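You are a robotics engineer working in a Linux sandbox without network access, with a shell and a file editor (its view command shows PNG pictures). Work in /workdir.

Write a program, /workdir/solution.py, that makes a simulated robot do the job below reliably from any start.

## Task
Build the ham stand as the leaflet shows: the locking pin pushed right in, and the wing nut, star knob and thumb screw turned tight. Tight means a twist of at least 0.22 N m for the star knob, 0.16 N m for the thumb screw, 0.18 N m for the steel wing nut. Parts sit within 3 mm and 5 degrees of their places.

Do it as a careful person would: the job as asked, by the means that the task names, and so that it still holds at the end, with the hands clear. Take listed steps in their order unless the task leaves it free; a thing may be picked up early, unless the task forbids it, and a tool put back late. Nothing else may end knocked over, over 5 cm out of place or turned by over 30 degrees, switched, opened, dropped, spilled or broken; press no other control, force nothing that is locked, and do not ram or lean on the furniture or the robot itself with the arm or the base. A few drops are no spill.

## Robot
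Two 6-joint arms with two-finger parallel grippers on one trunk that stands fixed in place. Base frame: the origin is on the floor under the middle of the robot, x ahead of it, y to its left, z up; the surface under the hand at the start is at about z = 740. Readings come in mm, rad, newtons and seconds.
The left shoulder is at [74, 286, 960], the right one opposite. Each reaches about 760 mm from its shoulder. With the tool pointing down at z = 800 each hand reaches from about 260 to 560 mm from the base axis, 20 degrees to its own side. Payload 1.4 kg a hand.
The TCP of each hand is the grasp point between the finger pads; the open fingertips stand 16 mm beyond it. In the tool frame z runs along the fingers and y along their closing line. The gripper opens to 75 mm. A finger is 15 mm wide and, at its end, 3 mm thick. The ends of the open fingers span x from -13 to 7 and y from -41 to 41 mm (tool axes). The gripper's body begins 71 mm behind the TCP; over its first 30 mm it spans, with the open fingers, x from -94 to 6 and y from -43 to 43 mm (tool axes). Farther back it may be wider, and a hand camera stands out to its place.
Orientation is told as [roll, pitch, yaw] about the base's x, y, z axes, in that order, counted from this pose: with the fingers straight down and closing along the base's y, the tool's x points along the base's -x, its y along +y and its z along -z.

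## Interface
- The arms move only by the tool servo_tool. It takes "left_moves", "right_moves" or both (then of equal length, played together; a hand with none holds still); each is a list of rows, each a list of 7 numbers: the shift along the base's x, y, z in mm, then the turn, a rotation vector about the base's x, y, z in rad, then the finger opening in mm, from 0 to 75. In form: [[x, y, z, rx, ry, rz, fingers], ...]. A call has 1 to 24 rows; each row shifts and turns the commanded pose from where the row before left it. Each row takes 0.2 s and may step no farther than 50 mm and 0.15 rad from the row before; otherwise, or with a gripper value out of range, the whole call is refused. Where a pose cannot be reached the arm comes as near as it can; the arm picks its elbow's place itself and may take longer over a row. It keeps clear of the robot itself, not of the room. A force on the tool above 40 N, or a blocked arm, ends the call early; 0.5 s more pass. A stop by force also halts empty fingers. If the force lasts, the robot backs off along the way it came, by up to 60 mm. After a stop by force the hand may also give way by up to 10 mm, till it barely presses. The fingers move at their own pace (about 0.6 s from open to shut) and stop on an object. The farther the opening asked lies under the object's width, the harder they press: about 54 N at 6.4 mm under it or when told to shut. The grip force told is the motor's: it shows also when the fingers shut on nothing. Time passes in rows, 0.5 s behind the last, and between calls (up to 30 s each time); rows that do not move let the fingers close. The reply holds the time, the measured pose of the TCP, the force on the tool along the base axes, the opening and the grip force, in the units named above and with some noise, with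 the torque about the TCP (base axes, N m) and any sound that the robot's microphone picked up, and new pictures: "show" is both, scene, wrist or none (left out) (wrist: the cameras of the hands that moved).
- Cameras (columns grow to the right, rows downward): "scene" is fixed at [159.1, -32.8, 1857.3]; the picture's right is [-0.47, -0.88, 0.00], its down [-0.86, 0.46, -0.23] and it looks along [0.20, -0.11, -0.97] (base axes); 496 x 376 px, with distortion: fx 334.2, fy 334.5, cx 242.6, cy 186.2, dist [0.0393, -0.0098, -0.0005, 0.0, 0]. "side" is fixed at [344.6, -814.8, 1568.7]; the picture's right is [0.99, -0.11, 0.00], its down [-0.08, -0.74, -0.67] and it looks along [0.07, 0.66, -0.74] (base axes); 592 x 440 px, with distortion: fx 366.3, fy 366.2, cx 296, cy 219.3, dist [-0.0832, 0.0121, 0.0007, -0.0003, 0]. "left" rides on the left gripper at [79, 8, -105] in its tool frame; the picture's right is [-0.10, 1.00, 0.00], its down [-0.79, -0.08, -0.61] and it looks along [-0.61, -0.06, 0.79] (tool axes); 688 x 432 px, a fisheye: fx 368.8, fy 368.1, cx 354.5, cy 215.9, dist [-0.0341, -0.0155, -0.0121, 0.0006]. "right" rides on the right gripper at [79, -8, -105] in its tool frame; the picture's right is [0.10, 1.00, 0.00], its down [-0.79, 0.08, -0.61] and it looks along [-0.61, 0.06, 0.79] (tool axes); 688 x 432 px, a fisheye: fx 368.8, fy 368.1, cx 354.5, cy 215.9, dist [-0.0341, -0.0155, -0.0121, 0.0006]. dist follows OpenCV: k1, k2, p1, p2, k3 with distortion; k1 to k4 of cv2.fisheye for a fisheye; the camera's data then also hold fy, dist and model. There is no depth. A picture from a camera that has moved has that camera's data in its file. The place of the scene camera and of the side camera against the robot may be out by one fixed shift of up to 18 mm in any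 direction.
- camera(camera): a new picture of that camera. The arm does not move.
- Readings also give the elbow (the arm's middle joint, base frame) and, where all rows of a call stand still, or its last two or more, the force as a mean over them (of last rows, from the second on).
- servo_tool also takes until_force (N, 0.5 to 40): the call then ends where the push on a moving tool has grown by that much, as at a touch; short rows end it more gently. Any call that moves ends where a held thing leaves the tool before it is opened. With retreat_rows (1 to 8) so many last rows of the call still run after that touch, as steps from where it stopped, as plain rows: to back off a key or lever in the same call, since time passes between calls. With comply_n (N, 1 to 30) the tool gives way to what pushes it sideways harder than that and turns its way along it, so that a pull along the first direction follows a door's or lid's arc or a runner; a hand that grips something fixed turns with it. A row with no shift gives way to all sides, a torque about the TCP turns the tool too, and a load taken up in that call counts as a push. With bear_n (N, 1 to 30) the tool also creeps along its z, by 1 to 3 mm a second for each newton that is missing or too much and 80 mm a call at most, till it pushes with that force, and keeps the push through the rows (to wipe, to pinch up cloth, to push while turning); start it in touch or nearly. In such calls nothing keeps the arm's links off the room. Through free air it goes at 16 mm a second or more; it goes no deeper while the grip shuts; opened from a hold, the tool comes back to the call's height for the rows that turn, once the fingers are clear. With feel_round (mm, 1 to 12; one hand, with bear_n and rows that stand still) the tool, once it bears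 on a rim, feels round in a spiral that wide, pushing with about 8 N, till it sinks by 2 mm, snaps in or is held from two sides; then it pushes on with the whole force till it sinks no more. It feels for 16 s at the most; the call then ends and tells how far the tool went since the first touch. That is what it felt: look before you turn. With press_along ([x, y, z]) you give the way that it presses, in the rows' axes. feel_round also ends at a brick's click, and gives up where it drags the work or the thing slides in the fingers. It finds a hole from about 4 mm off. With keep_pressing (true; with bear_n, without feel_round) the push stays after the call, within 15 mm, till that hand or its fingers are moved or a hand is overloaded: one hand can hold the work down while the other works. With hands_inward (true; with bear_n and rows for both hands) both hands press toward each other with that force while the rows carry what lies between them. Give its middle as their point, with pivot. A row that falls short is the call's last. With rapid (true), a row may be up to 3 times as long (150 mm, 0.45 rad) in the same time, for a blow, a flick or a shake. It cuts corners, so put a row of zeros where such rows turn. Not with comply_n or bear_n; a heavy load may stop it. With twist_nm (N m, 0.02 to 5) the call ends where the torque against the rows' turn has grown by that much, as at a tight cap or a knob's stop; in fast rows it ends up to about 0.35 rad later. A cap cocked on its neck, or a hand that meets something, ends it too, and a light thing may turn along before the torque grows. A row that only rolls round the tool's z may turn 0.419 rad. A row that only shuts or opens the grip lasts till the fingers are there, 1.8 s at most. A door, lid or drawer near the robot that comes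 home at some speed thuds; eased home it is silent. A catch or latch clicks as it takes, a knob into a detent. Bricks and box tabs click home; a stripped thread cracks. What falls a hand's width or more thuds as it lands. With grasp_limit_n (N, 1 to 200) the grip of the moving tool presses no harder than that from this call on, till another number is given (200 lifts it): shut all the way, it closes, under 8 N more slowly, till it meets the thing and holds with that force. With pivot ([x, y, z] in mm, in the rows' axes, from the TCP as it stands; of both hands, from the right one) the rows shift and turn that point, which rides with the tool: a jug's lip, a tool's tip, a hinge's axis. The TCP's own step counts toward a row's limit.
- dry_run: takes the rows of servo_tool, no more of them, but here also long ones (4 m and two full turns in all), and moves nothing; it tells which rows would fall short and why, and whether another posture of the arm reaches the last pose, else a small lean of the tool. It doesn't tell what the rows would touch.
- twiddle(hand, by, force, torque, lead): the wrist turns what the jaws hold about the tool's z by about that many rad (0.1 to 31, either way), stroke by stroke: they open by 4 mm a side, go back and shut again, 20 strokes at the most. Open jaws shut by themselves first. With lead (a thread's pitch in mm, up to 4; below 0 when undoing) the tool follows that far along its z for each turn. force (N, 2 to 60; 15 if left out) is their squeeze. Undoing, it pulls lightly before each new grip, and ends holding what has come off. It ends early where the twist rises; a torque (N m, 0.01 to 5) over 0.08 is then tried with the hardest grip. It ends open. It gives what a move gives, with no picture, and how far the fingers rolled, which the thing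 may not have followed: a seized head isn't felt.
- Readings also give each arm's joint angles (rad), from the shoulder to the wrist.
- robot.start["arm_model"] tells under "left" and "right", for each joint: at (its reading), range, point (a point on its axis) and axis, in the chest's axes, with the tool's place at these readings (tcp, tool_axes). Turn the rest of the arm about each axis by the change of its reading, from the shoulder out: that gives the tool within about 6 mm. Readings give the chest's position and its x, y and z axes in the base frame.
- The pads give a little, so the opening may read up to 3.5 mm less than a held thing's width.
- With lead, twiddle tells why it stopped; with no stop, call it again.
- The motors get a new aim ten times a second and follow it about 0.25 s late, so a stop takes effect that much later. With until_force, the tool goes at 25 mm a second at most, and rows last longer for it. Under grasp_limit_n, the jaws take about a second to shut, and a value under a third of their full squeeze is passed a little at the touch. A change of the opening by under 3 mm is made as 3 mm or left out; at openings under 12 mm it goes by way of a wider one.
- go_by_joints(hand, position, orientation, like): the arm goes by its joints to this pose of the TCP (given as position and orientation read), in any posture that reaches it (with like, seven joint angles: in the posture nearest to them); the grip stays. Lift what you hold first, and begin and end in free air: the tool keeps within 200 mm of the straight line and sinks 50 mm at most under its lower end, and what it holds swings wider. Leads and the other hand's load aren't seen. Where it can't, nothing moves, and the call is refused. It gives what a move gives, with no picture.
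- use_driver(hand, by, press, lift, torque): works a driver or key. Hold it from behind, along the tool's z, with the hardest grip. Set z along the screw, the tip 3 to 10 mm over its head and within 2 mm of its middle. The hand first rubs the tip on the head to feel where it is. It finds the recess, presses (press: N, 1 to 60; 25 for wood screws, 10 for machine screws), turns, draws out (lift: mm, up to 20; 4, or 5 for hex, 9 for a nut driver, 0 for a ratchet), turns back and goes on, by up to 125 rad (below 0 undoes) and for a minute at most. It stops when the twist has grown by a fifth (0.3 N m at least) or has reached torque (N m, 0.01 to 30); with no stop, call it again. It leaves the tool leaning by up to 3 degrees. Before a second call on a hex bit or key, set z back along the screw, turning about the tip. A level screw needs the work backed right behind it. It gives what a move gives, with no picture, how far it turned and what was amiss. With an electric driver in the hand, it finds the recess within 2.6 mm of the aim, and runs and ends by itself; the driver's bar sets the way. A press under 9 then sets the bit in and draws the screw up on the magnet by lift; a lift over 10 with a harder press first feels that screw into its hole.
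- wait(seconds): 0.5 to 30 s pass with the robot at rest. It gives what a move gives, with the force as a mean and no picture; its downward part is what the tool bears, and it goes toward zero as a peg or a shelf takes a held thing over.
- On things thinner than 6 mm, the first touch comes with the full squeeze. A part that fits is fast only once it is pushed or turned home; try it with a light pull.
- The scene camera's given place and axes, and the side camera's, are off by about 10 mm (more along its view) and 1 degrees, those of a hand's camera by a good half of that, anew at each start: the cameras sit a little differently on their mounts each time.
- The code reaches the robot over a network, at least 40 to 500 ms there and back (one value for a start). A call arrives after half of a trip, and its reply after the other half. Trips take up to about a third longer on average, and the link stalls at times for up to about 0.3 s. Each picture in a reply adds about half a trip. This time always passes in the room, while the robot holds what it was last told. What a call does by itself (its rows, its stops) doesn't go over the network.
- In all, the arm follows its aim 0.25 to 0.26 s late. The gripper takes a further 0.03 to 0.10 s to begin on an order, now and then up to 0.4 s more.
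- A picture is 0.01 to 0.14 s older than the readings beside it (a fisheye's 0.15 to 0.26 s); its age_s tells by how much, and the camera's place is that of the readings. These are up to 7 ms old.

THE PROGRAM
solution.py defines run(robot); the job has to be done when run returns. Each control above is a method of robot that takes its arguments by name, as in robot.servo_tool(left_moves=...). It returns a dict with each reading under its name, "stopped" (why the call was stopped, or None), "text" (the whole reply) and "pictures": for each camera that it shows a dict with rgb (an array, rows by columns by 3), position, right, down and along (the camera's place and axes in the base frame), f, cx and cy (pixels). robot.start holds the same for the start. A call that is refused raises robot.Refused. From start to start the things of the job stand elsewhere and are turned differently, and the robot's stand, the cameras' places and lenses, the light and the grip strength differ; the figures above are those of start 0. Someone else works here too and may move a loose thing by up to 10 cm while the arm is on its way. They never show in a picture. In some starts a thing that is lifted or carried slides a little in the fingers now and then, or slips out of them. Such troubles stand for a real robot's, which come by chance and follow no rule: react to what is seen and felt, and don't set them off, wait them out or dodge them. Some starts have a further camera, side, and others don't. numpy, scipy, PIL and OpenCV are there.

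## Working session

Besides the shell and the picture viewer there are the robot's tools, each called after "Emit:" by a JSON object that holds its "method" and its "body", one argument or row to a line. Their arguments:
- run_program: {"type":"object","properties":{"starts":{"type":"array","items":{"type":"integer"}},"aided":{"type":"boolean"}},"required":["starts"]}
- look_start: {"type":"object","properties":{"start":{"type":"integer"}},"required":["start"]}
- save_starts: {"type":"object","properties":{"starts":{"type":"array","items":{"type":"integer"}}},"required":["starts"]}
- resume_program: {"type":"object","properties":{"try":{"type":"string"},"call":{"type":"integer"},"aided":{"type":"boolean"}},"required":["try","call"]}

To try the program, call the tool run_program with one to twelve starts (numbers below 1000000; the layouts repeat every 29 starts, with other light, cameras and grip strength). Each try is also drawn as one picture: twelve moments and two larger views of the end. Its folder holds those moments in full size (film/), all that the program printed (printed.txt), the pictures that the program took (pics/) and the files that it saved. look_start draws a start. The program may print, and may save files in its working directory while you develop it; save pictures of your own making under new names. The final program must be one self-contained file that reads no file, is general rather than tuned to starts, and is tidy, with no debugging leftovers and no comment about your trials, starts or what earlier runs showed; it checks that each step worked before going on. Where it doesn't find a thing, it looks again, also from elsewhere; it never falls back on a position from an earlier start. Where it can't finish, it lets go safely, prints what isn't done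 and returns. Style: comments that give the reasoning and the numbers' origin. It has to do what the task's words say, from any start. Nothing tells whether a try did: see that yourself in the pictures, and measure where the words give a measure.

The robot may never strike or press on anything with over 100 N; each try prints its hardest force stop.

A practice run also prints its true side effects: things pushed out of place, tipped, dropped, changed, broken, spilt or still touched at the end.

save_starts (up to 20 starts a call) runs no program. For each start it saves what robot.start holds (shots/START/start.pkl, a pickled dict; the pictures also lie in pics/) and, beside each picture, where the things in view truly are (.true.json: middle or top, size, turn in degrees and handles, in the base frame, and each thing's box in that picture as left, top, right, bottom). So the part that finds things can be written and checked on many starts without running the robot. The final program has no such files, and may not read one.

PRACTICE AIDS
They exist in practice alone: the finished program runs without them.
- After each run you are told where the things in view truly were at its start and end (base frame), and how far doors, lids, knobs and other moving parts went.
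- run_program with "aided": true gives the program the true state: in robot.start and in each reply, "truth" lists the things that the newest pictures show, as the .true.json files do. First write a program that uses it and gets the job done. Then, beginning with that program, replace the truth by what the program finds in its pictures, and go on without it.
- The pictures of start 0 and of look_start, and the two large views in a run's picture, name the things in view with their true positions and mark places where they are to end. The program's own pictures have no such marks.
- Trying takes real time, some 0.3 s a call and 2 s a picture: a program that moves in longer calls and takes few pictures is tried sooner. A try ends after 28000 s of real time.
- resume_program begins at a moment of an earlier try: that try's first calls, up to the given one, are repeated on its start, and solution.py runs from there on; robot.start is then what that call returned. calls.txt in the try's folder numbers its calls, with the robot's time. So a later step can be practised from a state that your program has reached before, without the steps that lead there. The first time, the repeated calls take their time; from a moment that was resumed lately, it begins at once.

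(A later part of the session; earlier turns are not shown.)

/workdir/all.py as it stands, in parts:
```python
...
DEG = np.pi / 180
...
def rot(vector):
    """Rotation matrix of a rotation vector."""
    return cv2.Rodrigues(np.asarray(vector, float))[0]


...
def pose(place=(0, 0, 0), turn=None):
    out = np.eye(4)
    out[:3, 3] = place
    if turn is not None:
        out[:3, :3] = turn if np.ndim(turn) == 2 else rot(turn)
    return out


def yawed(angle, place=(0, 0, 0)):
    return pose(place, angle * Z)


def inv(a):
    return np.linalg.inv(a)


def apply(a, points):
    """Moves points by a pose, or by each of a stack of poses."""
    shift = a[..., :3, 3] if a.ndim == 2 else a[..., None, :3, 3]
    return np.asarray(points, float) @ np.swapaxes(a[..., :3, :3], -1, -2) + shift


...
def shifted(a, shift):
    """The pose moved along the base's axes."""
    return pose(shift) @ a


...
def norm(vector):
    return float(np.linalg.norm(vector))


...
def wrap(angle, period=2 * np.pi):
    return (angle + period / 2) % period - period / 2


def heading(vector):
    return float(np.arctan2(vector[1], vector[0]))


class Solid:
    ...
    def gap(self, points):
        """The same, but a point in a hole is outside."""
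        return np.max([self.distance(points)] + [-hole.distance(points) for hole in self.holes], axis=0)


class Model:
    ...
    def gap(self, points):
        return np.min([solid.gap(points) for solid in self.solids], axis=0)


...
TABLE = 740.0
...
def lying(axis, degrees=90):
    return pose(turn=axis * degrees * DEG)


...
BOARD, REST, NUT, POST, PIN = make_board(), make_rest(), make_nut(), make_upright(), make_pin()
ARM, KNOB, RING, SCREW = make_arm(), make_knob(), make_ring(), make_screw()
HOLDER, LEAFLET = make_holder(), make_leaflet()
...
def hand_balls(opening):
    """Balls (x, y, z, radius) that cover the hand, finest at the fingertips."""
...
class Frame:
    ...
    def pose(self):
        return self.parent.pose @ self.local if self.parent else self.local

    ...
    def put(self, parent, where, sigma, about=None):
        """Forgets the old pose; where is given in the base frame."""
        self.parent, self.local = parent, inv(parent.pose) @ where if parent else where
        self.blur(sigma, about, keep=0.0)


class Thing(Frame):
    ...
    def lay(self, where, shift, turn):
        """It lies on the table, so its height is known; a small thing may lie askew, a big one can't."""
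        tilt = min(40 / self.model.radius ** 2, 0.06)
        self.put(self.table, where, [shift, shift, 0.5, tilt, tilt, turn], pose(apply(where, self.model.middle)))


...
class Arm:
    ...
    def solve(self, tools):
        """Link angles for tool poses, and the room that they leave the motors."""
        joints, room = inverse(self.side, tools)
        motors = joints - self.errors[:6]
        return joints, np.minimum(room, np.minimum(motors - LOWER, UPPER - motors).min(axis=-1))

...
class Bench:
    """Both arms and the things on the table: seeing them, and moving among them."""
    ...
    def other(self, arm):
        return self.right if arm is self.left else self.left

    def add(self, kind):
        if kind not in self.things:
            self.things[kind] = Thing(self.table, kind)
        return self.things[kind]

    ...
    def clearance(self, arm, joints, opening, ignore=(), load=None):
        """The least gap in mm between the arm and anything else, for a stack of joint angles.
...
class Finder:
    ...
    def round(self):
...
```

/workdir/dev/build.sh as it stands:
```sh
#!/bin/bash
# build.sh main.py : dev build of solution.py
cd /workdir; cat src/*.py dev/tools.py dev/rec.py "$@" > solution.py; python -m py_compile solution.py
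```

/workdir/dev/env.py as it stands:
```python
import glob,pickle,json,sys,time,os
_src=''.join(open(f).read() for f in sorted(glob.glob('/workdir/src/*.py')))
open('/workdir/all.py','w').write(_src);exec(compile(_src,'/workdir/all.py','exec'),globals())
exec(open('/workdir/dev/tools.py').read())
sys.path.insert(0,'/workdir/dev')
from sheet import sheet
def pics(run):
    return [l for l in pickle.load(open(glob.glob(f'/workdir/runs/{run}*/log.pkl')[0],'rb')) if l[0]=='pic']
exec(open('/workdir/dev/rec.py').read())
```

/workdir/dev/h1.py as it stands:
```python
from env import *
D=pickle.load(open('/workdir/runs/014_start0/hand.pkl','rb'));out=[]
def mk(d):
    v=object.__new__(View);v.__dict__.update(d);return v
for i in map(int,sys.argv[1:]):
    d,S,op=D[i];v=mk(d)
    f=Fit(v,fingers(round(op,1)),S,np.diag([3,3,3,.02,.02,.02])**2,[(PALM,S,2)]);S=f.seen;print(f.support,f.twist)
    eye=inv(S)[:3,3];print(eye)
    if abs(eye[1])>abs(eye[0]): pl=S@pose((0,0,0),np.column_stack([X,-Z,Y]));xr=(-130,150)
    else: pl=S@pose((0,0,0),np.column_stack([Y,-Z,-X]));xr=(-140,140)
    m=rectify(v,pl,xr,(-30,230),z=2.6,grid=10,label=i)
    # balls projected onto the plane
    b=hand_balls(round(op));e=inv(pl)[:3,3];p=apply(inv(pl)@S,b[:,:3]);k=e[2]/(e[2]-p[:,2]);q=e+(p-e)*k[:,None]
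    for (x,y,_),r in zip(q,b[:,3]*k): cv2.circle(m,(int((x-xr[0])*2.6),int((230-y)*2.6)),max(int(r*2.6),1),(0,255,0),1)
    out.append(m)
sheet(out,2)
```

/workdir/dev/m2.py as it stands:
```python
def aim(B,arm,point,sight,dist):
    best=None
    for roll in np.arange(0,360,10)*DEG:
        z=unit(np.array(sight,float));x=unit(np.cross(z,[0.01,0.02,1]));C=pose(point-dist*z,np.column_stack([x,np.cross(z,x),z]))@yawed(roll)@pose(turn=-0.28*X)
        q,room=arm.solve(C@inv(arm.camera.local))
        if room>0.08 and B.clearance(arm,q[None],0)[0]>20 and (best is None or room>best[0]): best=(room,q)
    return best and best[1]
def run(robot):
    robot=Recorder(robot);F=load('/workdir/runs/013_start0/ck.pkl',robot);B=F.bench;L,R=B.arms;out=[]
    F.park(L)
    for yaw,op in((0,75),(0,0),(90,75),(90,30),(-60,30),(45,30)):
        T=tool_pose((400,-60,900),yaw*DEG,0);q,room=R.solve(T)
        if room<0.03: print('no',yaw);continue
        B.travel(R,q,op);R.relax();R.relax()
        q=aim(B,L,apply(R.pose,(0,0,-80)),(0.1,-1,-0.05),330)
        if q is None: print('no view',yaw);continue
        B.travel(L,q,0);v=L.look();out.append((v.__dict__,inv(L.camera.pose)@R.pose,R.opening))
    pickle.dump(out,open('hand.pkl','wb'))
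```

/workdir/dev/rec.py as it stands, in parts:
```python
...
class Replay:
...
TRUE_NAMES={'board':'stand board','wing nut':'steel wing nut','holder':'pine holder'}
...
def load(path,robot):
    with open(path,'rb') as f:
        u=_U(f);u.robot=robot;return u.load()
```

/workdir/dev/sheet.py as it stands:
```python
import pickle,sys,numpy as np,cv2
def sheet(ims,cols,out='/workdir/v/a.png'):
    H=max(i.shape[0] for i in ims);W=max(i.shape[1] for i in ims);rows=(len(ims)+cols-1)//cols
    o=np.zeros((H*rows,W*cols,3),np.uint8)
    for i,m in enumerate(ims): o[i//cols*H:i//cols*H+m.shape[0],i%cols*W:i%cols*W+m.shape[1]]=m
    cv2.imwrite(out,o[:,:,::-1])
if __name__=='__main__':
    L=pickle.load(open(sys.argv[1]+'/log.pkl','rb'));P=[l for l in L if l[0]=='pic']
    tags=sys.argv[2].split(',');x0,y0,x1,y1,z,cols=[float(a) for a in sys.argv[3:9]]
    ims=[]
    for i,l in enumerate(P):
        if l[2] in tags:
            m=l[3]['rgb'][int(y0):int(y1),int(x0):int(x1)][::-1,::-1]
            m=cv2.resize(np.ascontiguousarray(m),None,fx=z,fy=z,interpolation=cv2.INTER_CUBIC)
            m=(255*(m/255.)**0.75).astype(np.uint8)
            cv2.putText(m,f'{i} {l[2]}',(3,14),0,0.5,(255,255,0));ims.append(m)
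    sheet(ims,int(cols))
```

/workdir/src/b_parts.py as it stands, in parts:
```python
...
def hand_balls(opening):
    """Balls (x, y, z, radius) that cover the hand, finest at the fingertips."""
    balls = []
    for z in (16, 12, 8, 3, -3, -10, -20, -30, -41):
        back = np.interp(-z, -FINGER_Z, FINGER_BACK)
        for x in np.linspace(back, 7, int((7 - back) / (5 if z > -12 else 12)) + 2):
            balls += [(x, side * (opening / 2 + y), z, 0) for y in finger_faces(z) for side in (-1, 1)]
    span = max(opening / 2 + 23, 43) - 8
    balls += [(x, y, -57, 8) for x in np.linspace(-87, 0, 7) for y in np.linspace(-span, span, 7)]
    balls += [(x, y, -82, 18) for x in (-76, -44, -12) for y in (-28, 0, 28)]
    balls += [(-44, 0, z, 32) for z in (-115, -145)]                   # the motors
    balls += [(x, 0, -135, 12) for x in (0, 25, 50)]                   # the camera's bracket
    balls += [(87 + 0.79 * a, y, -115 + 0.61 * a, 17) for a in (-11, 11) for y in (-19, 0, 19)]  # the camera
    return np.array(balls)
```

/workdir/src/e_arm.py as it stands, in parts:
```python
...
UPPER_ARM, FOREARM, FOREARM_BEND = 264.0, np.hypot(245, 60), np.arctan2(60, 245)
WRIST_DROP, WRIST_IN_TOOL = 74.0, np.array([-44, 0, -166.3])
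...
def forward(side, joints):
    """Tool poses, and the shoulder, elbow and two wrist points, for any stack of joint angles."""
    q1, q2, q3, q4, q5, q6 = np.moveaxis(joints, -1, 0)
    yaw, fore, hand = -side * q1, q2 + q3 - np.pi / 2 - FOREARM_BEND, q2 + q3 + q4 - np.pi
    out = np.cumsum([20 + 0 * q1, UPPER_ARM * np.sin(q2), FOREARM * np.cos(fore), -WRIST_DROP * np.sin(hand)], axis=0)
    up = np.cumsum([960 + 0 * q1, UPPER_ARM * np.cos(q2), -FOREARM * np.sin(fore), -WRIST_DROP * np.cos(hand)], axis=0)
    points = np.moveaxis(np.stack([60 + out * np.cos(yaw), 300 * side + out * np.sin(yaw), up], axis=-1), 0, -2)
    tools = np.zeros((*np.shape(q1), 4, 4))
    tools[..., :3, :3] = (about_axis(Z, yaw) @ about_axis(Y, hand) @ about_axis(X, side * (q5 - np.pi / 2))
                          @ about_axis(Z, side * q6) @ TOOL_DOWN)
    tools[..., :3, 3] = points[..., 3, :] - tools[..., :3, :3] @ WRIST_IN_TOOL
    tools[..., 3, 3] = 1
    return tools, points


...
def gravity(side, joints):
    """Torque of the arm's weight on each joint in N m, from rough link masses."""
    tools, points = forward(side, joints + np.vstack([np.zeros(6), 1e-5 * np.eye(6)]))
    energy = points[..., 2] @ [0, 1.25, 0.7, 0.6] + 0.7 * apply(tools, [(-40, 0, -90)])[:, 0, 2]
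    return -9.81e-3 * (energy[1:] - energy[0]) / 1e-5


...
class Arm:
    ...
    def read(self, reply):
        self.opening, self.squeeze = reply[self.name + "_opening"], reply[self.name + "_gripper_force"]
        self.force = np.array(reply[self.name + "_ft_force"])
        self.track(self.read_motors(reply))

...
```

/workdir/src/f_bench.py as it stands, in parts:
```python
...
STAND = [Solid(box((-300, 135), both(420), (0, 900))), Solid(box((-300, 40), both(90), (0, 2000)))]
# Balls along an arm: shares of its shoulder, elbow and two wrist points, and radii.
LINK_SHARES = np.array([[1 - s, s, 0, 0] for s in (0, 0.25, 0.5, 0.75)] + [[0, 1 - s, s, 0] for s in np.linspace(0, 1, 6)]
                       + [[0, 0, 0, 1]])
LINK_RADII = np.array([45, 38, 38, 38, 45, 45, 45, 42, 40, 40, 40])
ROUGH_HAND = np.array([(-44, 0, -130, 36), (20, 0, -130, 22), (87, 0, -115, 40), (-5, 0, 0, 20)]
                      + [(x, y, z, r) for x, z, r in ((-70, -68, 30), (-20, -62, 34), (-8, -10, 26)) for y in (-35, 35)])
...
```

View /workdir/v/a.png

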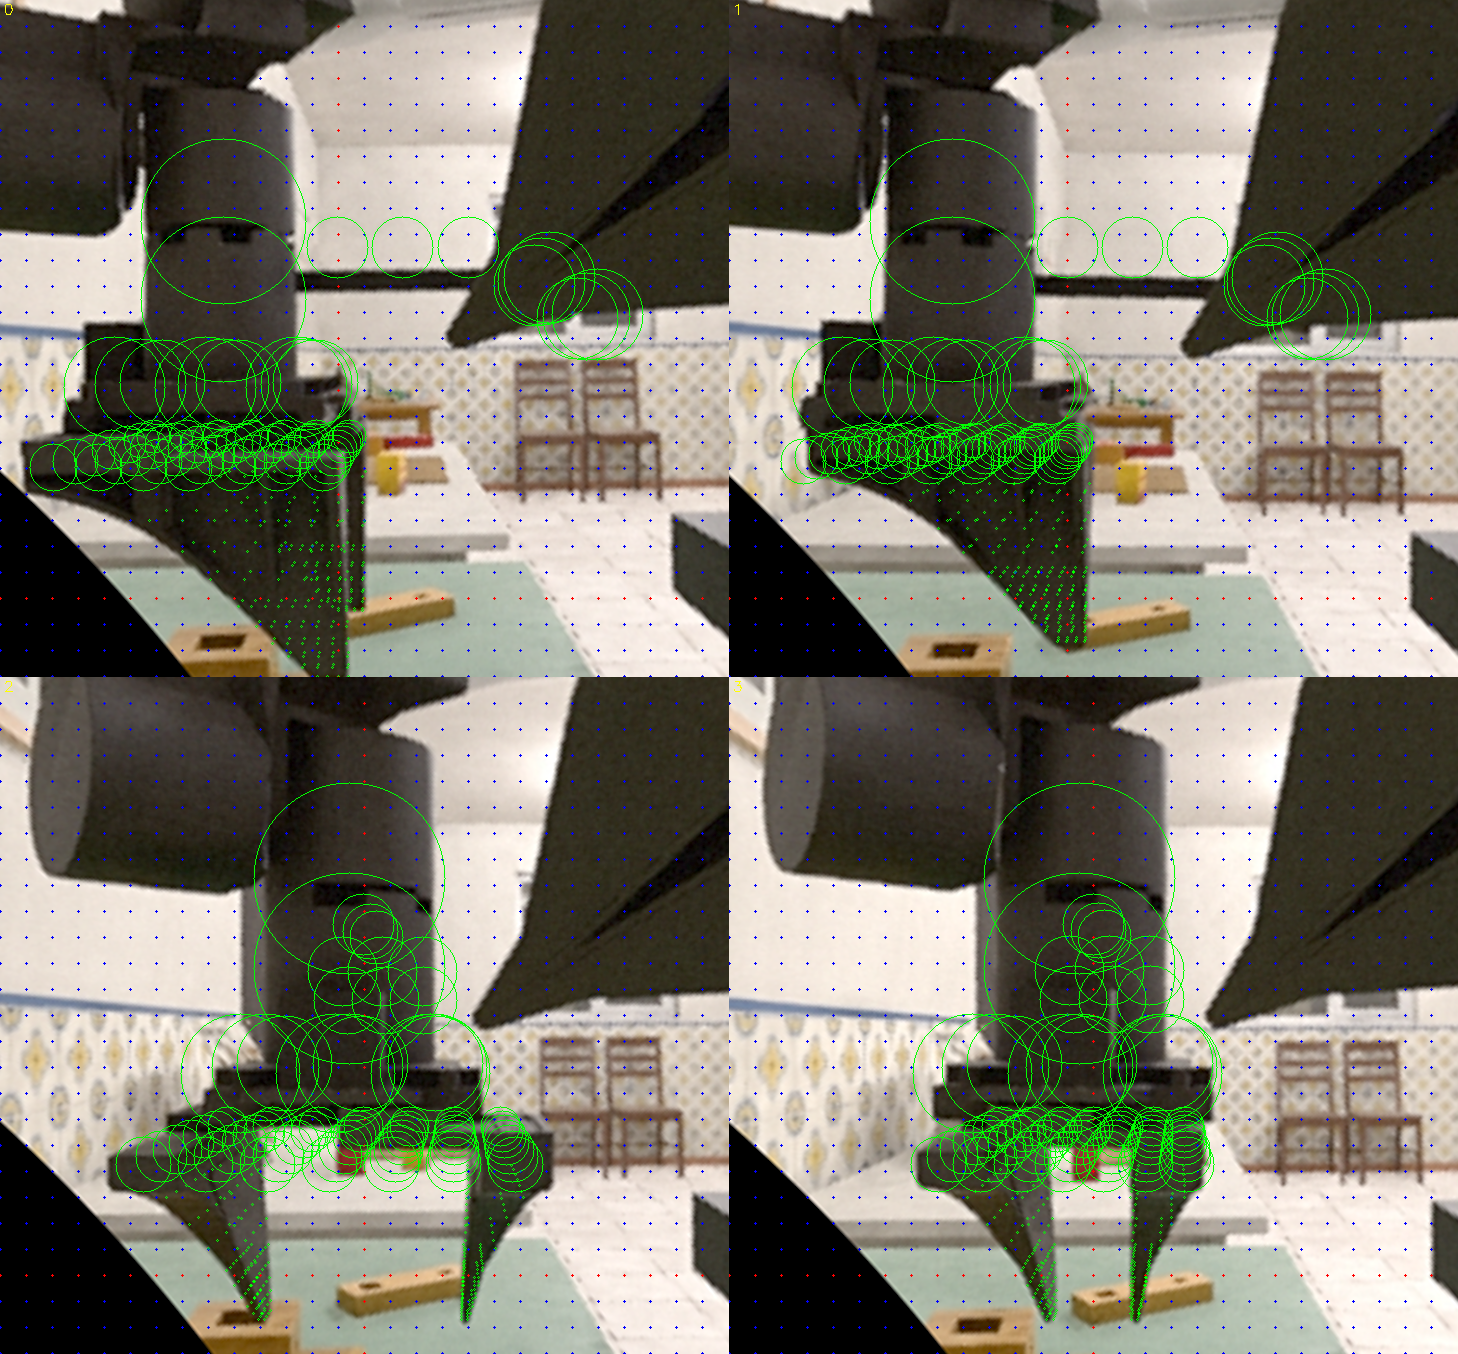

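```bash
cd /workdir/dev && python h1.py 4 5
```

```text
0.9197980433023186 [-1.536 -0.58  -2.687  0.002 -0.005  0.019]
[305.731 130.    -94.039]
0.7312253436191497 [-0.511 -2.626 -2.327  0.007  0.001  0.025]
[-200.458  265.468  -98.873]
```

View /workdir/v/a.png

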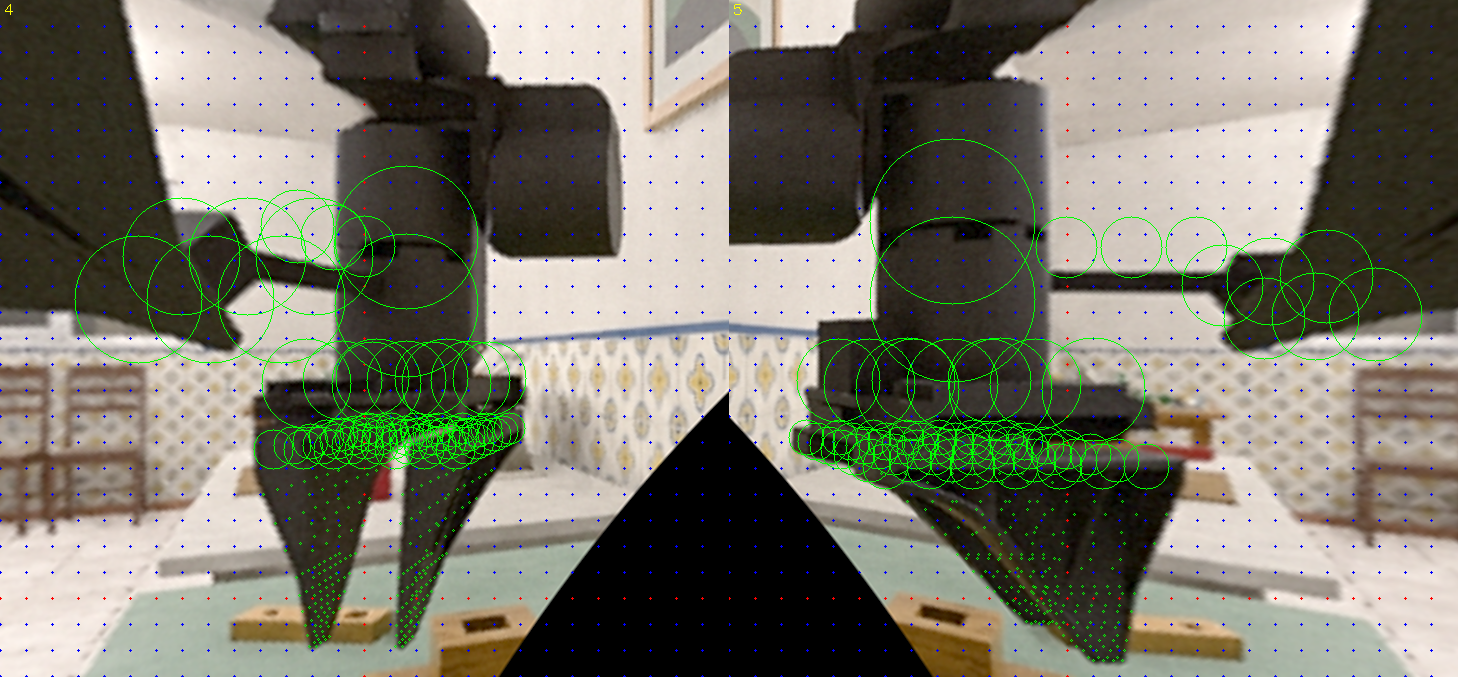

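```bash
cd /workdir && sed -i 's/((0,75),(0,0),(90,75),(90,30),(-60,30),(45,30))/((0,0),(-80,0))/; s/apply(R.pose,(0,0,-80)),(0.1,-1,-0.05),330/apply(R.pose,(85,0,-112)),(0.0,-1,-0.0),260/' dev/m2.py && dev/build.sh dev/m2.py
```

```text
(no output)
```

Emit:
{"method": "resume_program", "body": {
  "try": "013_start0",
  "call": 56
}}

```text
start 0: the program ran to its end; ended at 184 s after 12 calls; force stops 0; side effects: none; picture: runs/015_start0/film.png
truly, at the start (base frame, mm): stand board middle [494.0, -150.0, 772.0], turned -87.0 degrees; spiked rest middle [343.0, 300.0, 765.0], turned 115.0 degrees; upright middle [658.0, 245.0, 832.0], turned 55.0 degrees; locking pin middle [327.0, -160.0, 751.0], turned 20.0 degrees; wooden arm middle [400.0, -533.0, 750.0], turned 31.0 degrees; hoof ring middle [535.0, 210.0, 818.0], turned -90.0 degrees; steel wing nut middle [277.0, 39.0, 747.0], turned -40.0 degrees; star knob middle [300.0, -295.0, 751.0], turned -97.0 degrees; thumb screw middle [579.0, 156.0, 779.0], turned 29.0 degrees; pine holder middle [535.0, 215.0, 762.0], turned -90.0 degrees
truly, at the end (base frame, mm): stand board middle [494.0, -150.0, 772.0], turned -87.0 degrees; upright middle [658.0, 245.0, 832.0], turned 55.0 degrees; locking pin middle [327.0, -160.0, 751.0], turned 20.0 degrees; wooden arm middle [400.0, -533.0, 750.0], turned 31.0 degrees; hoof ring middle [535.0, 210.0, 818.0], turned -90.0 degrees; steel wing nut middle [277.0, 39.0, 747.0], turned -40.0 degrees; star knob middle [300.0, -295.0, 751.0], turned -97.0 degrees; thumb screw middle [579.0, 156.0, 779.0], turned 29.0 degrees; pine holder middle [535.0, 215.0, 762.0], turned -90.0 degrees; leaflet middle [775.0, -130.0, 873.0], turned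 -76.0 degrees
```

```bash
cd /workdir/dev && sed -i 's/014_start0/015_start0/; s/pl=S@pose((0,0,0),np.column_stack(\[Y,-Z,-X\]))/pl=S@pose((87,0,0),np.column_stack([Y,-Z,-X]))/;s/xr=(-130,150)/xr=(-20,150)/;s/xr=(-140,140)/xr=(-85,85)/;s/(-30,230),z=2.6/(60,170),z=4/;s/230-y/170-y/;s/\*2\.6/*4/g' h1.py && python h1.py 0 1
```

```text
0.0 [0. 0. 0. 0. 0. 0.]
[  86.388  261.608 -110.659]
0.6475546246735975 [-2.128  1.37  -4.225 -0.003 -0.005  0.014]
[ 344.736   38.834 -111.794]
```

View /workdir/v/a.png

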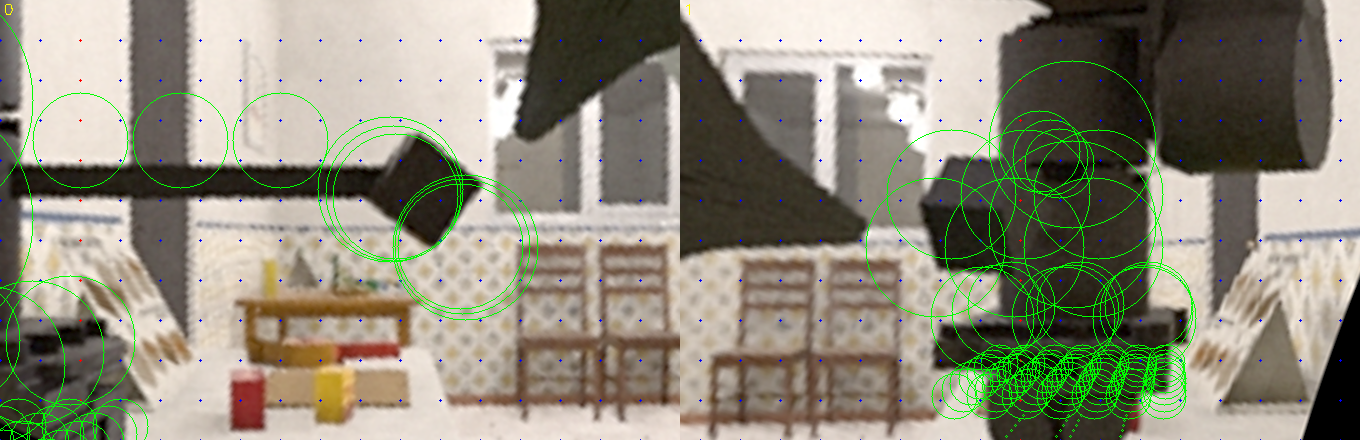

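```bash
cd /workdir && python - <<'EOF'
import re
def sub(f,a,b):
    s=open(f).read();assert s.count(a)==1,(f,a,s.count(a));open(f,'w').write(s.replace(a,b))
s=open('src/b_parts.py').read()
i=s.index("    span = max(opening / 2 + 23, 43) - 8")
s=s[:i]+'''    balls += [(x, side * (opening / 2 + y), -57, 8)                    # the fingers' roots
              for x in np.linspace(-87, 0, 7) for y in (10, 17) for side in (-1, 1)]
    balls += [(x, y, -80, 17) for x in (-78, -55, -33, -10) for y in (-28, 0, 28)]
    balls += [(-44, 0, z, 32) for z in (-115, -145)]                   # the motors
    balls += [(x, 0, -121, 7) for x in (0, 20, 40, 60)]                # the camera's rod
    balls += [(86, y, -113, 17) for y in (-8, 8)]                      # the camera
    balls = np.array(balls)
    # The hand's turn is less sure than its place, so the balls grow toward the wrist.
    balls[:, 3] += 0.03 * (16 - balls[:, 2])
    return balls
'''
open('src/b_parts.py','w').write(s)
f='src/e_arm.py'
sub(f,'''the shoulder, elbow and two wrist points, for any stack of joint angles."""''','''the shoulder, elbow, two wrist points and wrist motor, for any stack of joint angles."""''')
sub(f,'''    out = np.cumsum([20 + 0 * q1, UPPER_ARM * np.sin(q2), FOREARM * np.cos(fore), -WRIST_DROP * np.sin(hand)], axis=0)
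    up = np.cumsum([960 + 0 * q1, UPPER_ARM * np.cos(q2), -FOREARM * np.sin(fore), -WRIST_DROP * np.cos(hand)], axis=0)
''','''    out = np.cumsum([20 + 0 * q1, UPPER_ARM * np.sin(q2), FOREARM * np.cos(fore),
                     -WRIST_DROP * np.sin(hand), 72 * np.cos(hand)], axis=0)
    up = np.cumsum([960 + 0 * q1, UPPER_ARM * np.cos(q2), -FOREARM * np.sin(fore),
                    -WRIST_DROP * np.cos(hand), -72 * np.sin(hand)], axis=0)
''')
sub(f,"@ [0, 1.25, 0.7, 0.6] +","@ [0, 1.25, 0.7, 0.6, 0] +")
f='src/f_bench.py'
sub(f,'''# Balls along an arm: shares of its shoulder, elbow and two wrist points, and radii.
LINK_SHARES = np.array([[1 - s, s, 0, 0] for s in (0, 0.25, 0.5, 0.75)] + [[0, 1 - s, s, 0] for s in np.linspace(0, 1, 6)]
                       + [[0, 0, 0, 1]])
LINK_RADII = np.array([45, 38, 38, 38, 45, 45, 45, 42, 40, 40, 40])
ROUGH_HAND = np.array([(-44, 0, -130, 36), (20, 0, -130, 22), (87, 0, -115, 40), (-5, 0, 0, 20)]''','''# Balls along an arm: shares of the five points that forward() gives, and radii.
LINK_SHARES = np.array([[1 - s, s, 0, 0, 0] for s in (0, 0.25, 0.5, 0.75)]
                       + [[0, 1 - s, s, 0, 0] for s in np.linspace(0, 1, 6)] + [[0, 0, 0, 1, 0], [0, 0, 0, 0, 1]])
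LINK_RADII = np.array([45, 38, 38, 38, 45, 45, 45, 42, 40, 40, 42, 44])
ROUGH_HAND = np.array([(-44, 0, -130, 36), (25, 0, -121, 20), (86, 0, -113, 28), (-5, 0, 0, 20)]''')
EOF
ls shots | tr '\n' ' '; python - <<'EOF'
import json,glob
for k in range(29):
    T={}
    for f in glob.glob(f'/workdir/shots/{k}/pics/*.true.json')+glob.glob(f'/workdir/shots/{k}/*.true.json'):
        d=json.load(open(f));d=d if isinstance(d,list) else d.get('things',d)
        for t in d: T[t['name']]=t
    g=lambda n:T.get(n,{})
    print(k,len(T),[(g(n).get('tilt'),g(n).get('foot_top_z'),g(n).get('size')) for n in('thumb screw','steel wing nut')])
    if k>7: break
EOF
```

```text
0 1 10 11 12 13 14 15 16 17 18 19 2 20 21 22 23 24 25 26 27 28 29 3 30 31 32 33 34 35 36 37 38 39 4 5 6 7 8 9 0 10 [(0, [747.0, 812.0], [34.0, 16.0, 65.0]), (90, [740.0, 754.0], [36.0, 14.0, 21.0])]
1 10 [(90, [740.0, 756.0], [34.0, 16.0, 65.0]), (90, [740.0, 754.0], [36.0, 14.0, 21.0])]
2 11 [(90, [740.0, 756.0], [34.0, 16.0, 65.0]), (90, [740.0, 754.0], [36.0, 14.0, 21.0])]
3 11 [(90, [740.0, 756.0], [34.0, 16.0, 65.0]), (90, [740.0, 754.0], [36.0, 14.0, 21.0])]
4 10 [(90, [740.0, 756.0], [34.0, 16.0, 65.0]), (90, [740.0, 754.0], [36.0, 14.0, 21.0])]
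5 10 [(90, [740.0, 756.0], [34.0, 16.0, 65.0]), (90, [740.0, 754.0], [36.0, 14.0, 21.0])]
6 10 [(90, [740.0, 756.0], [34.0, 16.0, 65.0]), (90, [740.0, 754.0], [36.0, 14.0, 21.0])]
7 10 [(90, [740.0, 756.0], [34.0, 16.0, 65.0]), (90, [740.0, 754.0], [36.0, 14.0, 21.0])]
8 11 [(90, [740.0, 756.0], [34.0, 16.0, 65.0]), (90, [740.0, 754.0], [36.0, 14.0, 21.0])]
```

```bash
cd /workdir && cat > src/h_plans.py <<'EOF'


# ------------------------------------------------------------------ choosing grasps

BACK = pose((0, 0, -45))  # the open hand comes and goes along its fingers, from this far
SPARE = 18                # mm by which the fingers open beyond a part's width


@functools.lru_cache(maxsize=None)
def grasps(kind):
    """All ways to hold a part: the tool's poses in its frame, their widths and their costs."""
    rows = []
    for middle, axis, width in kind.pinches:
        across = Y if abs(axis[2]) > 0.9 else Z
        balls = [hand_balls(round(width + extra)) for extra in (3, SPARE)]
        balls = np.vstack([*balls, balls[1] + (0, 0, -20, 0)])
        # The pads grip near their tips: the part lies 5 to 12 mm beyond the TCP.
        for (depth, cost), sign, angle in itertools.product([(5, 0), (9, 0.15), (12, 0.6)], (1, -1), range(48)):
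            along = rot(axis * angle * 7.5 * DEG) @ across
            tool = pose(middle - depth * along, np.column_stack([np.cross(sign * axis, along), sign * axis, along]))
            if (kind.model.gap(apply(tool, balls[:, :3])) - balls[:, 3]).min() > 0:
                rows.append((tool, width, cost + norm(middle - kind.model.middle) / 100))
    return [np.array(column) for column in zip(*rows)]


class Planner:
    """Weighs grasps by how well the arms reach them and how free the hand stays."""

    def __init__(self, bench):
        self.bench = bench

    def costs(self, arm, thing, tools, widths, shift):
        """The cost of holding a thing at each tool pose, of moving it by shift and of coming or leaving empty."""
        joints, room = arm.solve(np.array([tools, tools @ BACK, shifted(tools, shift)]))
        room = room.min(axis=0)
        out = np.where(room > 0.04, 0.1 / room.clip(0.04), np.inf)
        for width in np.unique(widths):
            gaps = np.full(len(tools), np.inf)
            for stage, opening in zip(joints, (width + SPARE, width + SPARE, width)):
                index = np.flatnonzero((widths == width) & (out < np.inf) & (gaps > 0.9))
                if len(index):
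                    ignore = (thing, self.bench.other(arm))
                    gaps[index] = np.minimum(gaps[index], self.bench.clearance(arm, stage[index], opening, ignore))
            out += np.where(gaps > 0.9, 1.5 / gaps.clip(0.9), np.inf)
        return out

    def table(self, arm, thing, poses, shift, allowed):
        """Costs for each pose of the thing (rows) and each of its grasps (columns)."""
        tools, widths, _ = grasps(thing.kind)
        out = np.full((len(poses), len(tools)), np.inf)
        rows, columns = np.nonzero(np.broadcast_to(allowed, out.shape))
        for first in range(0, len(rows), 4000):
            i, j = rows[first:first + 4000], columns[first:first + 4000]
            out[i, j] = self.costs(arm, thing, np.array(poses)[i] @ tools[j], widths[j], shift)
        return out
EOF
cat > dev/fake.py <<'EOF'
from env import *
def truth_of(k):
    T={}
    for f in glob.glob(f'/workdir/shots/{k}/pics/*.true.json')+glob.glob(f'/workdir/shots/{k}/*.true.json'):
        d=json.load(open(f));d=d if isinstance(d,list) else d.get('things',d)
        for t in d: T[t['name']]=t
    return T
def fake(k):
    R=Replay('013_start0');Bench.find_mount=lambda *a:None;B=Bench(R);T=truth_of(k);B.floor=TABLE;B.area=np.array([[200,-700],[930,540]])
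    for kind in (BOARD,REST,NUT,POST,PIN,ARM,KNOB,RING,SCREW,HOLDER,LEAFLET):
        t=T.get(TRUE_NAMES.get(kind.name,kind.name))
        if not t: continue
        P=yawed(t['yaw']*DEG+(np.pi if kind is LEAFLET else 0))@(lying(X) if t['tilt']>45 and kind is not LEAFLET else np.eye(4))
        P=shifted(P,np.r_[t['centre'][:2],0]-apply(P,kind.model.middle)*(1,1,0))
        P=shifted(P,Z*(t['foot_top_z'][0]-apply(P,kind.model.corners)[:,2].min()+(6 if kind is BOARD else 0)))
        B.add(kind).lay(P,1,.01)
    return B
GOALS=[(REST,BOARD,pose((-150,0,24)),Z*35),(NUT,BOARD,pose((-68,0,41)),Z*20),(POST,BOARD,pose((150,0,29)),Z*50),(PIN,BOARD,pose((150,-34.8,46)),-Y*75),
 (ARM,POST,pose((0,0,150)),Z*50),(KNOB,POST,pose((0,0,184)),Z*20),(RING,ARM,pose((-80,0,20)),Z*35),(SCREW,RING,pose((0,0,85)),Z*20)]
EOF
cat > dev/p1.py <<'EOF'
from fake import *
print([(k.name,len(grasps(k)[0])) for k,*_ in GOALS])
for k in map(int,sys.argv[1:]):
    B=fake(k);P=Planner(B);line=f'{k:2d}';t0=time.time()
    for kind,par,loc,sh in GOALS:
        th=B.things[kind];goal=B.things[par].pose@loc;sh=B.things[par].pose[:3,:3]@sh;G,W,C=grasps(kind)
        var=[goal@yawed(a*30*DEG) for a in range(12)] if kind in(NUT,KNOB,SCREW) else [goal@s for s in kind.same]
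        txt=''
        for arm in B.arms:
            a=P.table(arm,th,[th.pose],Z*(50 if kind in(RING,SCREW) else 30),True)[0]+C;b=P.table(arm,th,var,sh,True).min(0)
            c=a+b;txt+=arm.name[0]+('s' if a.min()<np.inf else '-')+('g' if b.min()<np.inf else '-')+(f'{min(c.min(),9.9):.1f}' if c.min()<np.inf else '...')+' '
        line+=f' |{kind.name[-4:]} '+txt[:-1];th.put(B.things[par],goal,np.ones(6)*.01)
        if kind in(NUT,KNOB): th.local=th.local@pose(-14*Z)
    print(line,round(time.time()-t0),flush=True)
EOF
cd dev; export OMP_NUM_THREADS=1; python p1.py $(seq 0 14) > /tmp/a.txt & python p1.py $(seq 15 28) >/tmp/b.txt; wait; cat /tmp/a.txt /tmp/b.txt
```

```text
[('spiked rest', 382), ('wing nut', 288), ('upright', 776), ('locking pin', 528), ('wooden arm', 504), ('star knob', 864), ('hoof ring', 1238), ('thumb screw', 430)]
 0 |rest lsg... r-g... | nut lsg2.3 rsg... |ight ls-... r-g... | pin ls-... rsg... | arm l-g... rs-... |knob lsg... rsg1.0 |ring lsg... rsg1.2 |crew lsg... rsg0.9 10
 1 |rest ls-... r--... | nut lsg2.1 rsg... |ight lsg2.2 r-g... | pin l--... rsg... | arm l-g... rs-... |knob l-g... rsg0.9 |ring lsg1.0 r-g... |crew lsg... rsg... 3
 2 |rest lsg2.3 r-g... | nut lsg... rsg... |ight lsg0.4 r-g... | pin ls-... rs-... | arm l-g... rsg1.6 |knob l-g... rsg0.8 |ring lsg0.9 r-g... |crew lsg3.3 r-g... 8
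 3 |rest lsg1.8 r-g... | nut lsg... rsg2.0 |ight lsg... r-g... | pin l--... rs-... | arm l-g... r-g... |knob l-g... rsg0.9 |ring lsg1.3 rsg3.0 |crew lsg1.6 r-g... 6
 4 |rest lsg... r-g... | nut lsg... rsg... |ight lsg1.7 r-g... | pin ls-... rsg... | arm l-g... rsg... |knob l-g... rsg0.9 |ring lsg1.0 r-g... |crew l-g... r-g... 4
 5 |rest lsg2.1 r-g... | nut lsg... rsg... |ight lsg0.8 rsg0.5 | pin lsg... rsg... | arm l-g... rsg2.1 |knob lsg3.1 rsg0.9 |ring lsg0.8 r-g... |crew l-g... r-g... 5
 6 |rest lsg1.9 r-g... | nut lsg... r-g... |ight lsg0.4 r-g... | pin l--... rs-... | arm l-g... rsg1.9 |knob l-g... rsg0.9 |ring lsg0.7 r-g... |crew lsg1.5 r-g... 5
 7 |rest ls-... r-g... | nut lsg... rsg2.6 |ight lsg0.7 r-g... | pin ls-... rs-... | arm l-g... rsg2.3 |knob l-g... rsg0.9 |ring lsg0.7 r-g... |crew lsg1.7 r-g... 4
 8 |rest lsg1.9 r-g... | nut lsg... rsg... |ight lsg0.9 r-g... | pin l--... rs-... | arm l-g... rsg1.9 |knob l-g... rsg1.0 |ring lsg... rsg1.1 |crew lsg... r-g... 6
 9 |rest l-g... r-g... | nut lsg2.4 rsg2.3 |ight lsg0.3 rsg2.5 | pin ls-... rs-... | arm l-g... rsg1.6 |knob l-g... rsg0.9 |ring lsg0.7 r-g... |crew lsg0.8 r-g... 7
10 |rest ls-... r-g... | nut lsg... rsg2.2 |ight ls-... r-g... | pin l--... rsg... | arm l-g... rs-... |knob l-g... rsg0.8 |ring lsg... r-g... |crew l-g... r-g... 3
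11 |rest lsg... r--... | nut lsg2.4 rsg2.2 |ight lsg0.9 rsg0.7 | pin lsg... rsg2.0 | arm l-g... rsg... |knob l-g... rsg0.8 |ring lsg0.7 r-g... |crew lsg1.5 r-g... 3
12 |rest lsg1.8 r-g... | nut lsg... rsg2.2 |ight lsg0.7 rsg0.7 | pin lsg... rsg... | arm l-g... rsg2.0 |knob lsg3.3 rsg0.9 |ring lsg1.0 r-g... |crew lsg... r-g... 5
13 |rest lsg2.0 r-g... | nut lsg... rsg2.3 |ight lsg0.7 r-g... | pin lsg... rsg2.1 | arm l-g... rsg1.6 |knob l-g... rsg0.9 |ring lsg0.7 r-g... |crew l-g... r-g... 5
14 |rest ls-... r-g... | nut lsg... rsg2.2 |ight lsg... rsg0.4 | pin l--... rsg2.9 | arm l-g... rsg... |knob l-g... rsg0.9 |ring lsg1.0 r-g... |crew lsg1.6 rsg... 4
[('spiked rest', 382), ('wing nut', 288), ('upright', 776), ('locking pin', 528), ('wooden arm', 504), ('star knob', 864), ('hoof ring', 1238), ('thumb screw', 430)]
15 |rest ls-... r--... | nut lsg... rsg... |ight lsg... r-g... | pin ls-... rs-... | arm l--... rsg... |knob lsg1.3 rsg... |ring lsg0.8 r-g... |crew lsg1.5 rsg1.5 4
16 |rest lsg1.7 r-g... | nut lsg... rsg... |ight lsg0.6 r-g... | pin l-g... rsg4.0 | arm l-g... rsg3.9 |knob l-g... rsg0.8 |ring lsg0.8 r-g... |crew lsg... r-g... 8
17 |rest lsg2.0 r-g... | nut lsg2.1 rsg... |ight lsg0.9 r-g... | pin lsg2.7 rsg... | arm l-g... r-g... |knob l-g... rsg0.9 |ring lsg0.8 r-g... |crew lsg1.5 r-g... 4
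18 |rest lsg2.4 r-g... | nut lsg... rsg... |ight lsg2.4 rsg0.7 | pin l--... rsg... | arm l-g... rsg2.7 |knob l-g... rsg0.9 |ring lsg2.7 r-g... |crew l-g... r-g... 5
19 |rest lsg1.7 r-g... | nut lsg... rsg... |ight lsg1.2 r-g... | pin l--... r--... | arm l-g... rsg1.5 |knob l-g... rsg1.0 |ring lsg1.3 rsg0.8 |crew lsg0.8 rsg0.8 6
20 |rest lsg2.1 r-g... | nut lsg2.3 rsg... |ight lsg0.6 rsg... | pin l-g... rsg... | arm l-g... rsg1.6 |knob l-g... rsg0.9 |ring lsg0.7 r-g... |crew l-g... r-g... 6
21 |rest lsg... rsg4.1 | nut lsg2.3 rsg... |ight lsg... r-g... | pin l--... rsg2.3 | arm l-g... rsg2.9 |knob l-g... rsg0.9 |ring lsg1.3 r-g... |crew lsg1.7 rsg0.6 4
22 |rest lsg3.0 r-g... | nut lsg... rsg... |ight lsg0.4 rsg0.5 | pin l--... rs-... | arm l-g... rsg... |knob l-g... rsg1.1 |ring lsg0.7 r-g... |crew lsg1.6 r-g... 5
23 |rest lsg2.9 r-g... | nut lsg... rsg... |ight lsg0.4 r-g... | pin ls-... rs-... | arm l--... rsg... |knob l-g... rsg2.8 |ring lsg0.7 r-g... |crew lsg1.6 r-g... 5
24 |rest lsg2.4 rsg... | nut lsg... rsg... |ight lsg... rsg0.8 | pin ls-... rsg... | arm l-g... rsg3.0 |knob l-g... rsg0.9 |ring lsg... r-g... |crew lsg1.7 rsg1.1 5
25 |rest lsg1.9 r-g... | nut lsg... rsg... |ight lsg... rsg... | pin ls-... rsg5.9 | arm l-g... rsg1.9 |knob l-g... rsg1.0 |ring lsg0.9 r-g... |crew lsg2.0 r-g... 5
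26 |rest lsg2.0 rsg2.0 | nut lsg... rsg... |ight lsg1.9 rsg1.4 | pin l--... rs-... | arm l-g... rsg1.8 |knob l-g... rsg0.8 |ring lsg1.9 rsg0.8 |crew l-g... r-g... 5
27 |rest lsg... r-g... | nut lsg... rsg... |ight lsg... rsg0.4 | pin l--... rsg... | arm l-g... rsg2.6 |knob l-g... rsg0.8 |ring lsg1.1 r-g... |crew l-g... r-g... 5
28 |rest lsg... r-g... | nut lsg2.0 r-g... |ight lsg0.6 rsg0.7 | pin ls-... rs-... | arm l-g... rsg1.7 |knob l-g... rsg0.9 |ring lsg0.7 r-g... |crew lsg2.9 r-g... 6
```

```bash
cd /workdir/dev; cat > p2.py <<'EOF'
from fake import *
def pol(p,side): 
    d=p[:2]-(60,300*side);return norm(d),heading(d)
for k in range(29):
    T=truth_of(k);s=f'{k:2d} '
    b=T['stand board'];Bp=yawed(b['yaw']*DEG,(*b['centre'][:2],0));s+=f"B {b['centre'][0]:.0f},{b['centre'][1]:.0f},{b['yaw']:.0f} "
    for x in(-110,150):
        p=apply(Bp,(x,0,0));s+='(%.0f %.0f) '%(pol(p,1)[0],pol(p,-1)[0])
    for n,side in(('spiked rest',1),('upright',1),('thumb screw',1),('hoof ring',1),('wooden arm',-1),('locking pin',-1),('star knob',-1),('steel wing nut',1)):
        t=T[n];r,a=pol(np.array(t['centre']),side);s+=f"|{n[-4:]} {r:.0f},{wrap(t['yaw']-a/DEG,360):.0f} "
    h=T['pine holder'];s+=str(apply(inv(yawed(h['yaw']*DEG,h['centre'])),T['thumb screw']['centre'])[:2].round())
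    print(s)
EOF
python p2.py
```

```text
 0 B 494,-150,-87 (547 501) (745 442) |rest 283,115 |ight 601,60 |crew 539,45 |ring 483,-79 | arm 412,65 | pin 301,-8 |knob 240,-98 | nut 339,10 [59. 44.]
 1 B 565,-37,-84 (543 618) (712 533) |rest 386,177 |ight 569,161 |crew 377,-46 |ring 571,-108 | arm 477,-173 | pin 342,100 |knob 449,-78 | nut 443,-1 [ 214. -170.]
 2 B 384,-56,-94 (413 485) (595 327) |rest 253,124 |ight 497,17 |crew 493,-156 |ring 398,-86 | arm 382,1 | pin 247,-150 |knob 452,149 | nut 375,-46 [ 1. 96.]
 3 B 419,-87,-89 (452 481) (647 367) |rest 248,92 |ight 469,-136 |crew 508,-167 |ring 384,-85 | arm 535,-90 | pin 235,170 |knob 401,137 | nut 463,-79 [107. 107.]
 4 B 510,-70,-90 (520 564) (688 457) |rest 335,146 |ight 675,28 |crew 628,51 |ring 493,-80 | arm 496,-5 | pin 309,164 |knob 364,75 | nut 448,63 [241.  52.]
 5 B 485,-23,-89 (474 573) (638 446) |rest 326,-90 |ight 283,129 |crew 598,152 |ring 476,-92 | arm 451,-179 | pin 344,146 |knob 325,74 | nut 409,-120 [254.  75.]
 6 B 410,30,-90 (385 562) (547 394) |rest 291,52 |ight 586,0 |crew 320,157 |ring 455,-107 | arm 402,113 | pin 201,-99 |knob 315,-76 | nut 234,-112 [  81. -120.]
 7 B 478,-80,97 (652 445) (462 544) |rest 291,98 |ight 550,-77 |crew 351,-155 |ring 477,-85 | arm 375,-125 | pin 249,138 |knob 426,-114 | nut 435,-51 [  50. -134.]
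 8 B 367,-169,-91 (474 392) (690 305) |rest 233,77 |ight 562,-22 |crew 539,-81 |ring 405,-74 | arm 534,-169 | pin 172,-18 |knob 280,35 | nut 334,22 [141.  90.]
 9 B 377,24,-88 (354 535) (534 366) |rest 305,25 |ight 529,168 |crew 467,158 |ring 448,-100 | arm 447,100 | pin 244,-148 |knob 310,29 | nut 246,102 [100.  26.]
10 B 538,-127,-92 (577 559) (746 473) |rest 324,81 |ight 699,-139 |crew 606,41 |ring 465,-86 | arm 390,-131 | pin 304,137 |knob 540,116 | nut 441,77 [107. 128.]Traceback (most recent call last):
  File "/workdir/dev/p2.py", line 11, in <module>
    h=T['pine holder'];s+=str(apply(inv(yawed(h['yaw']*DEG,h['centre'])),T['thumb screw']['centre'])[:2].round())
      ~^^^^^^^^^^^^^^^
KeyError: 'pine holder'
```

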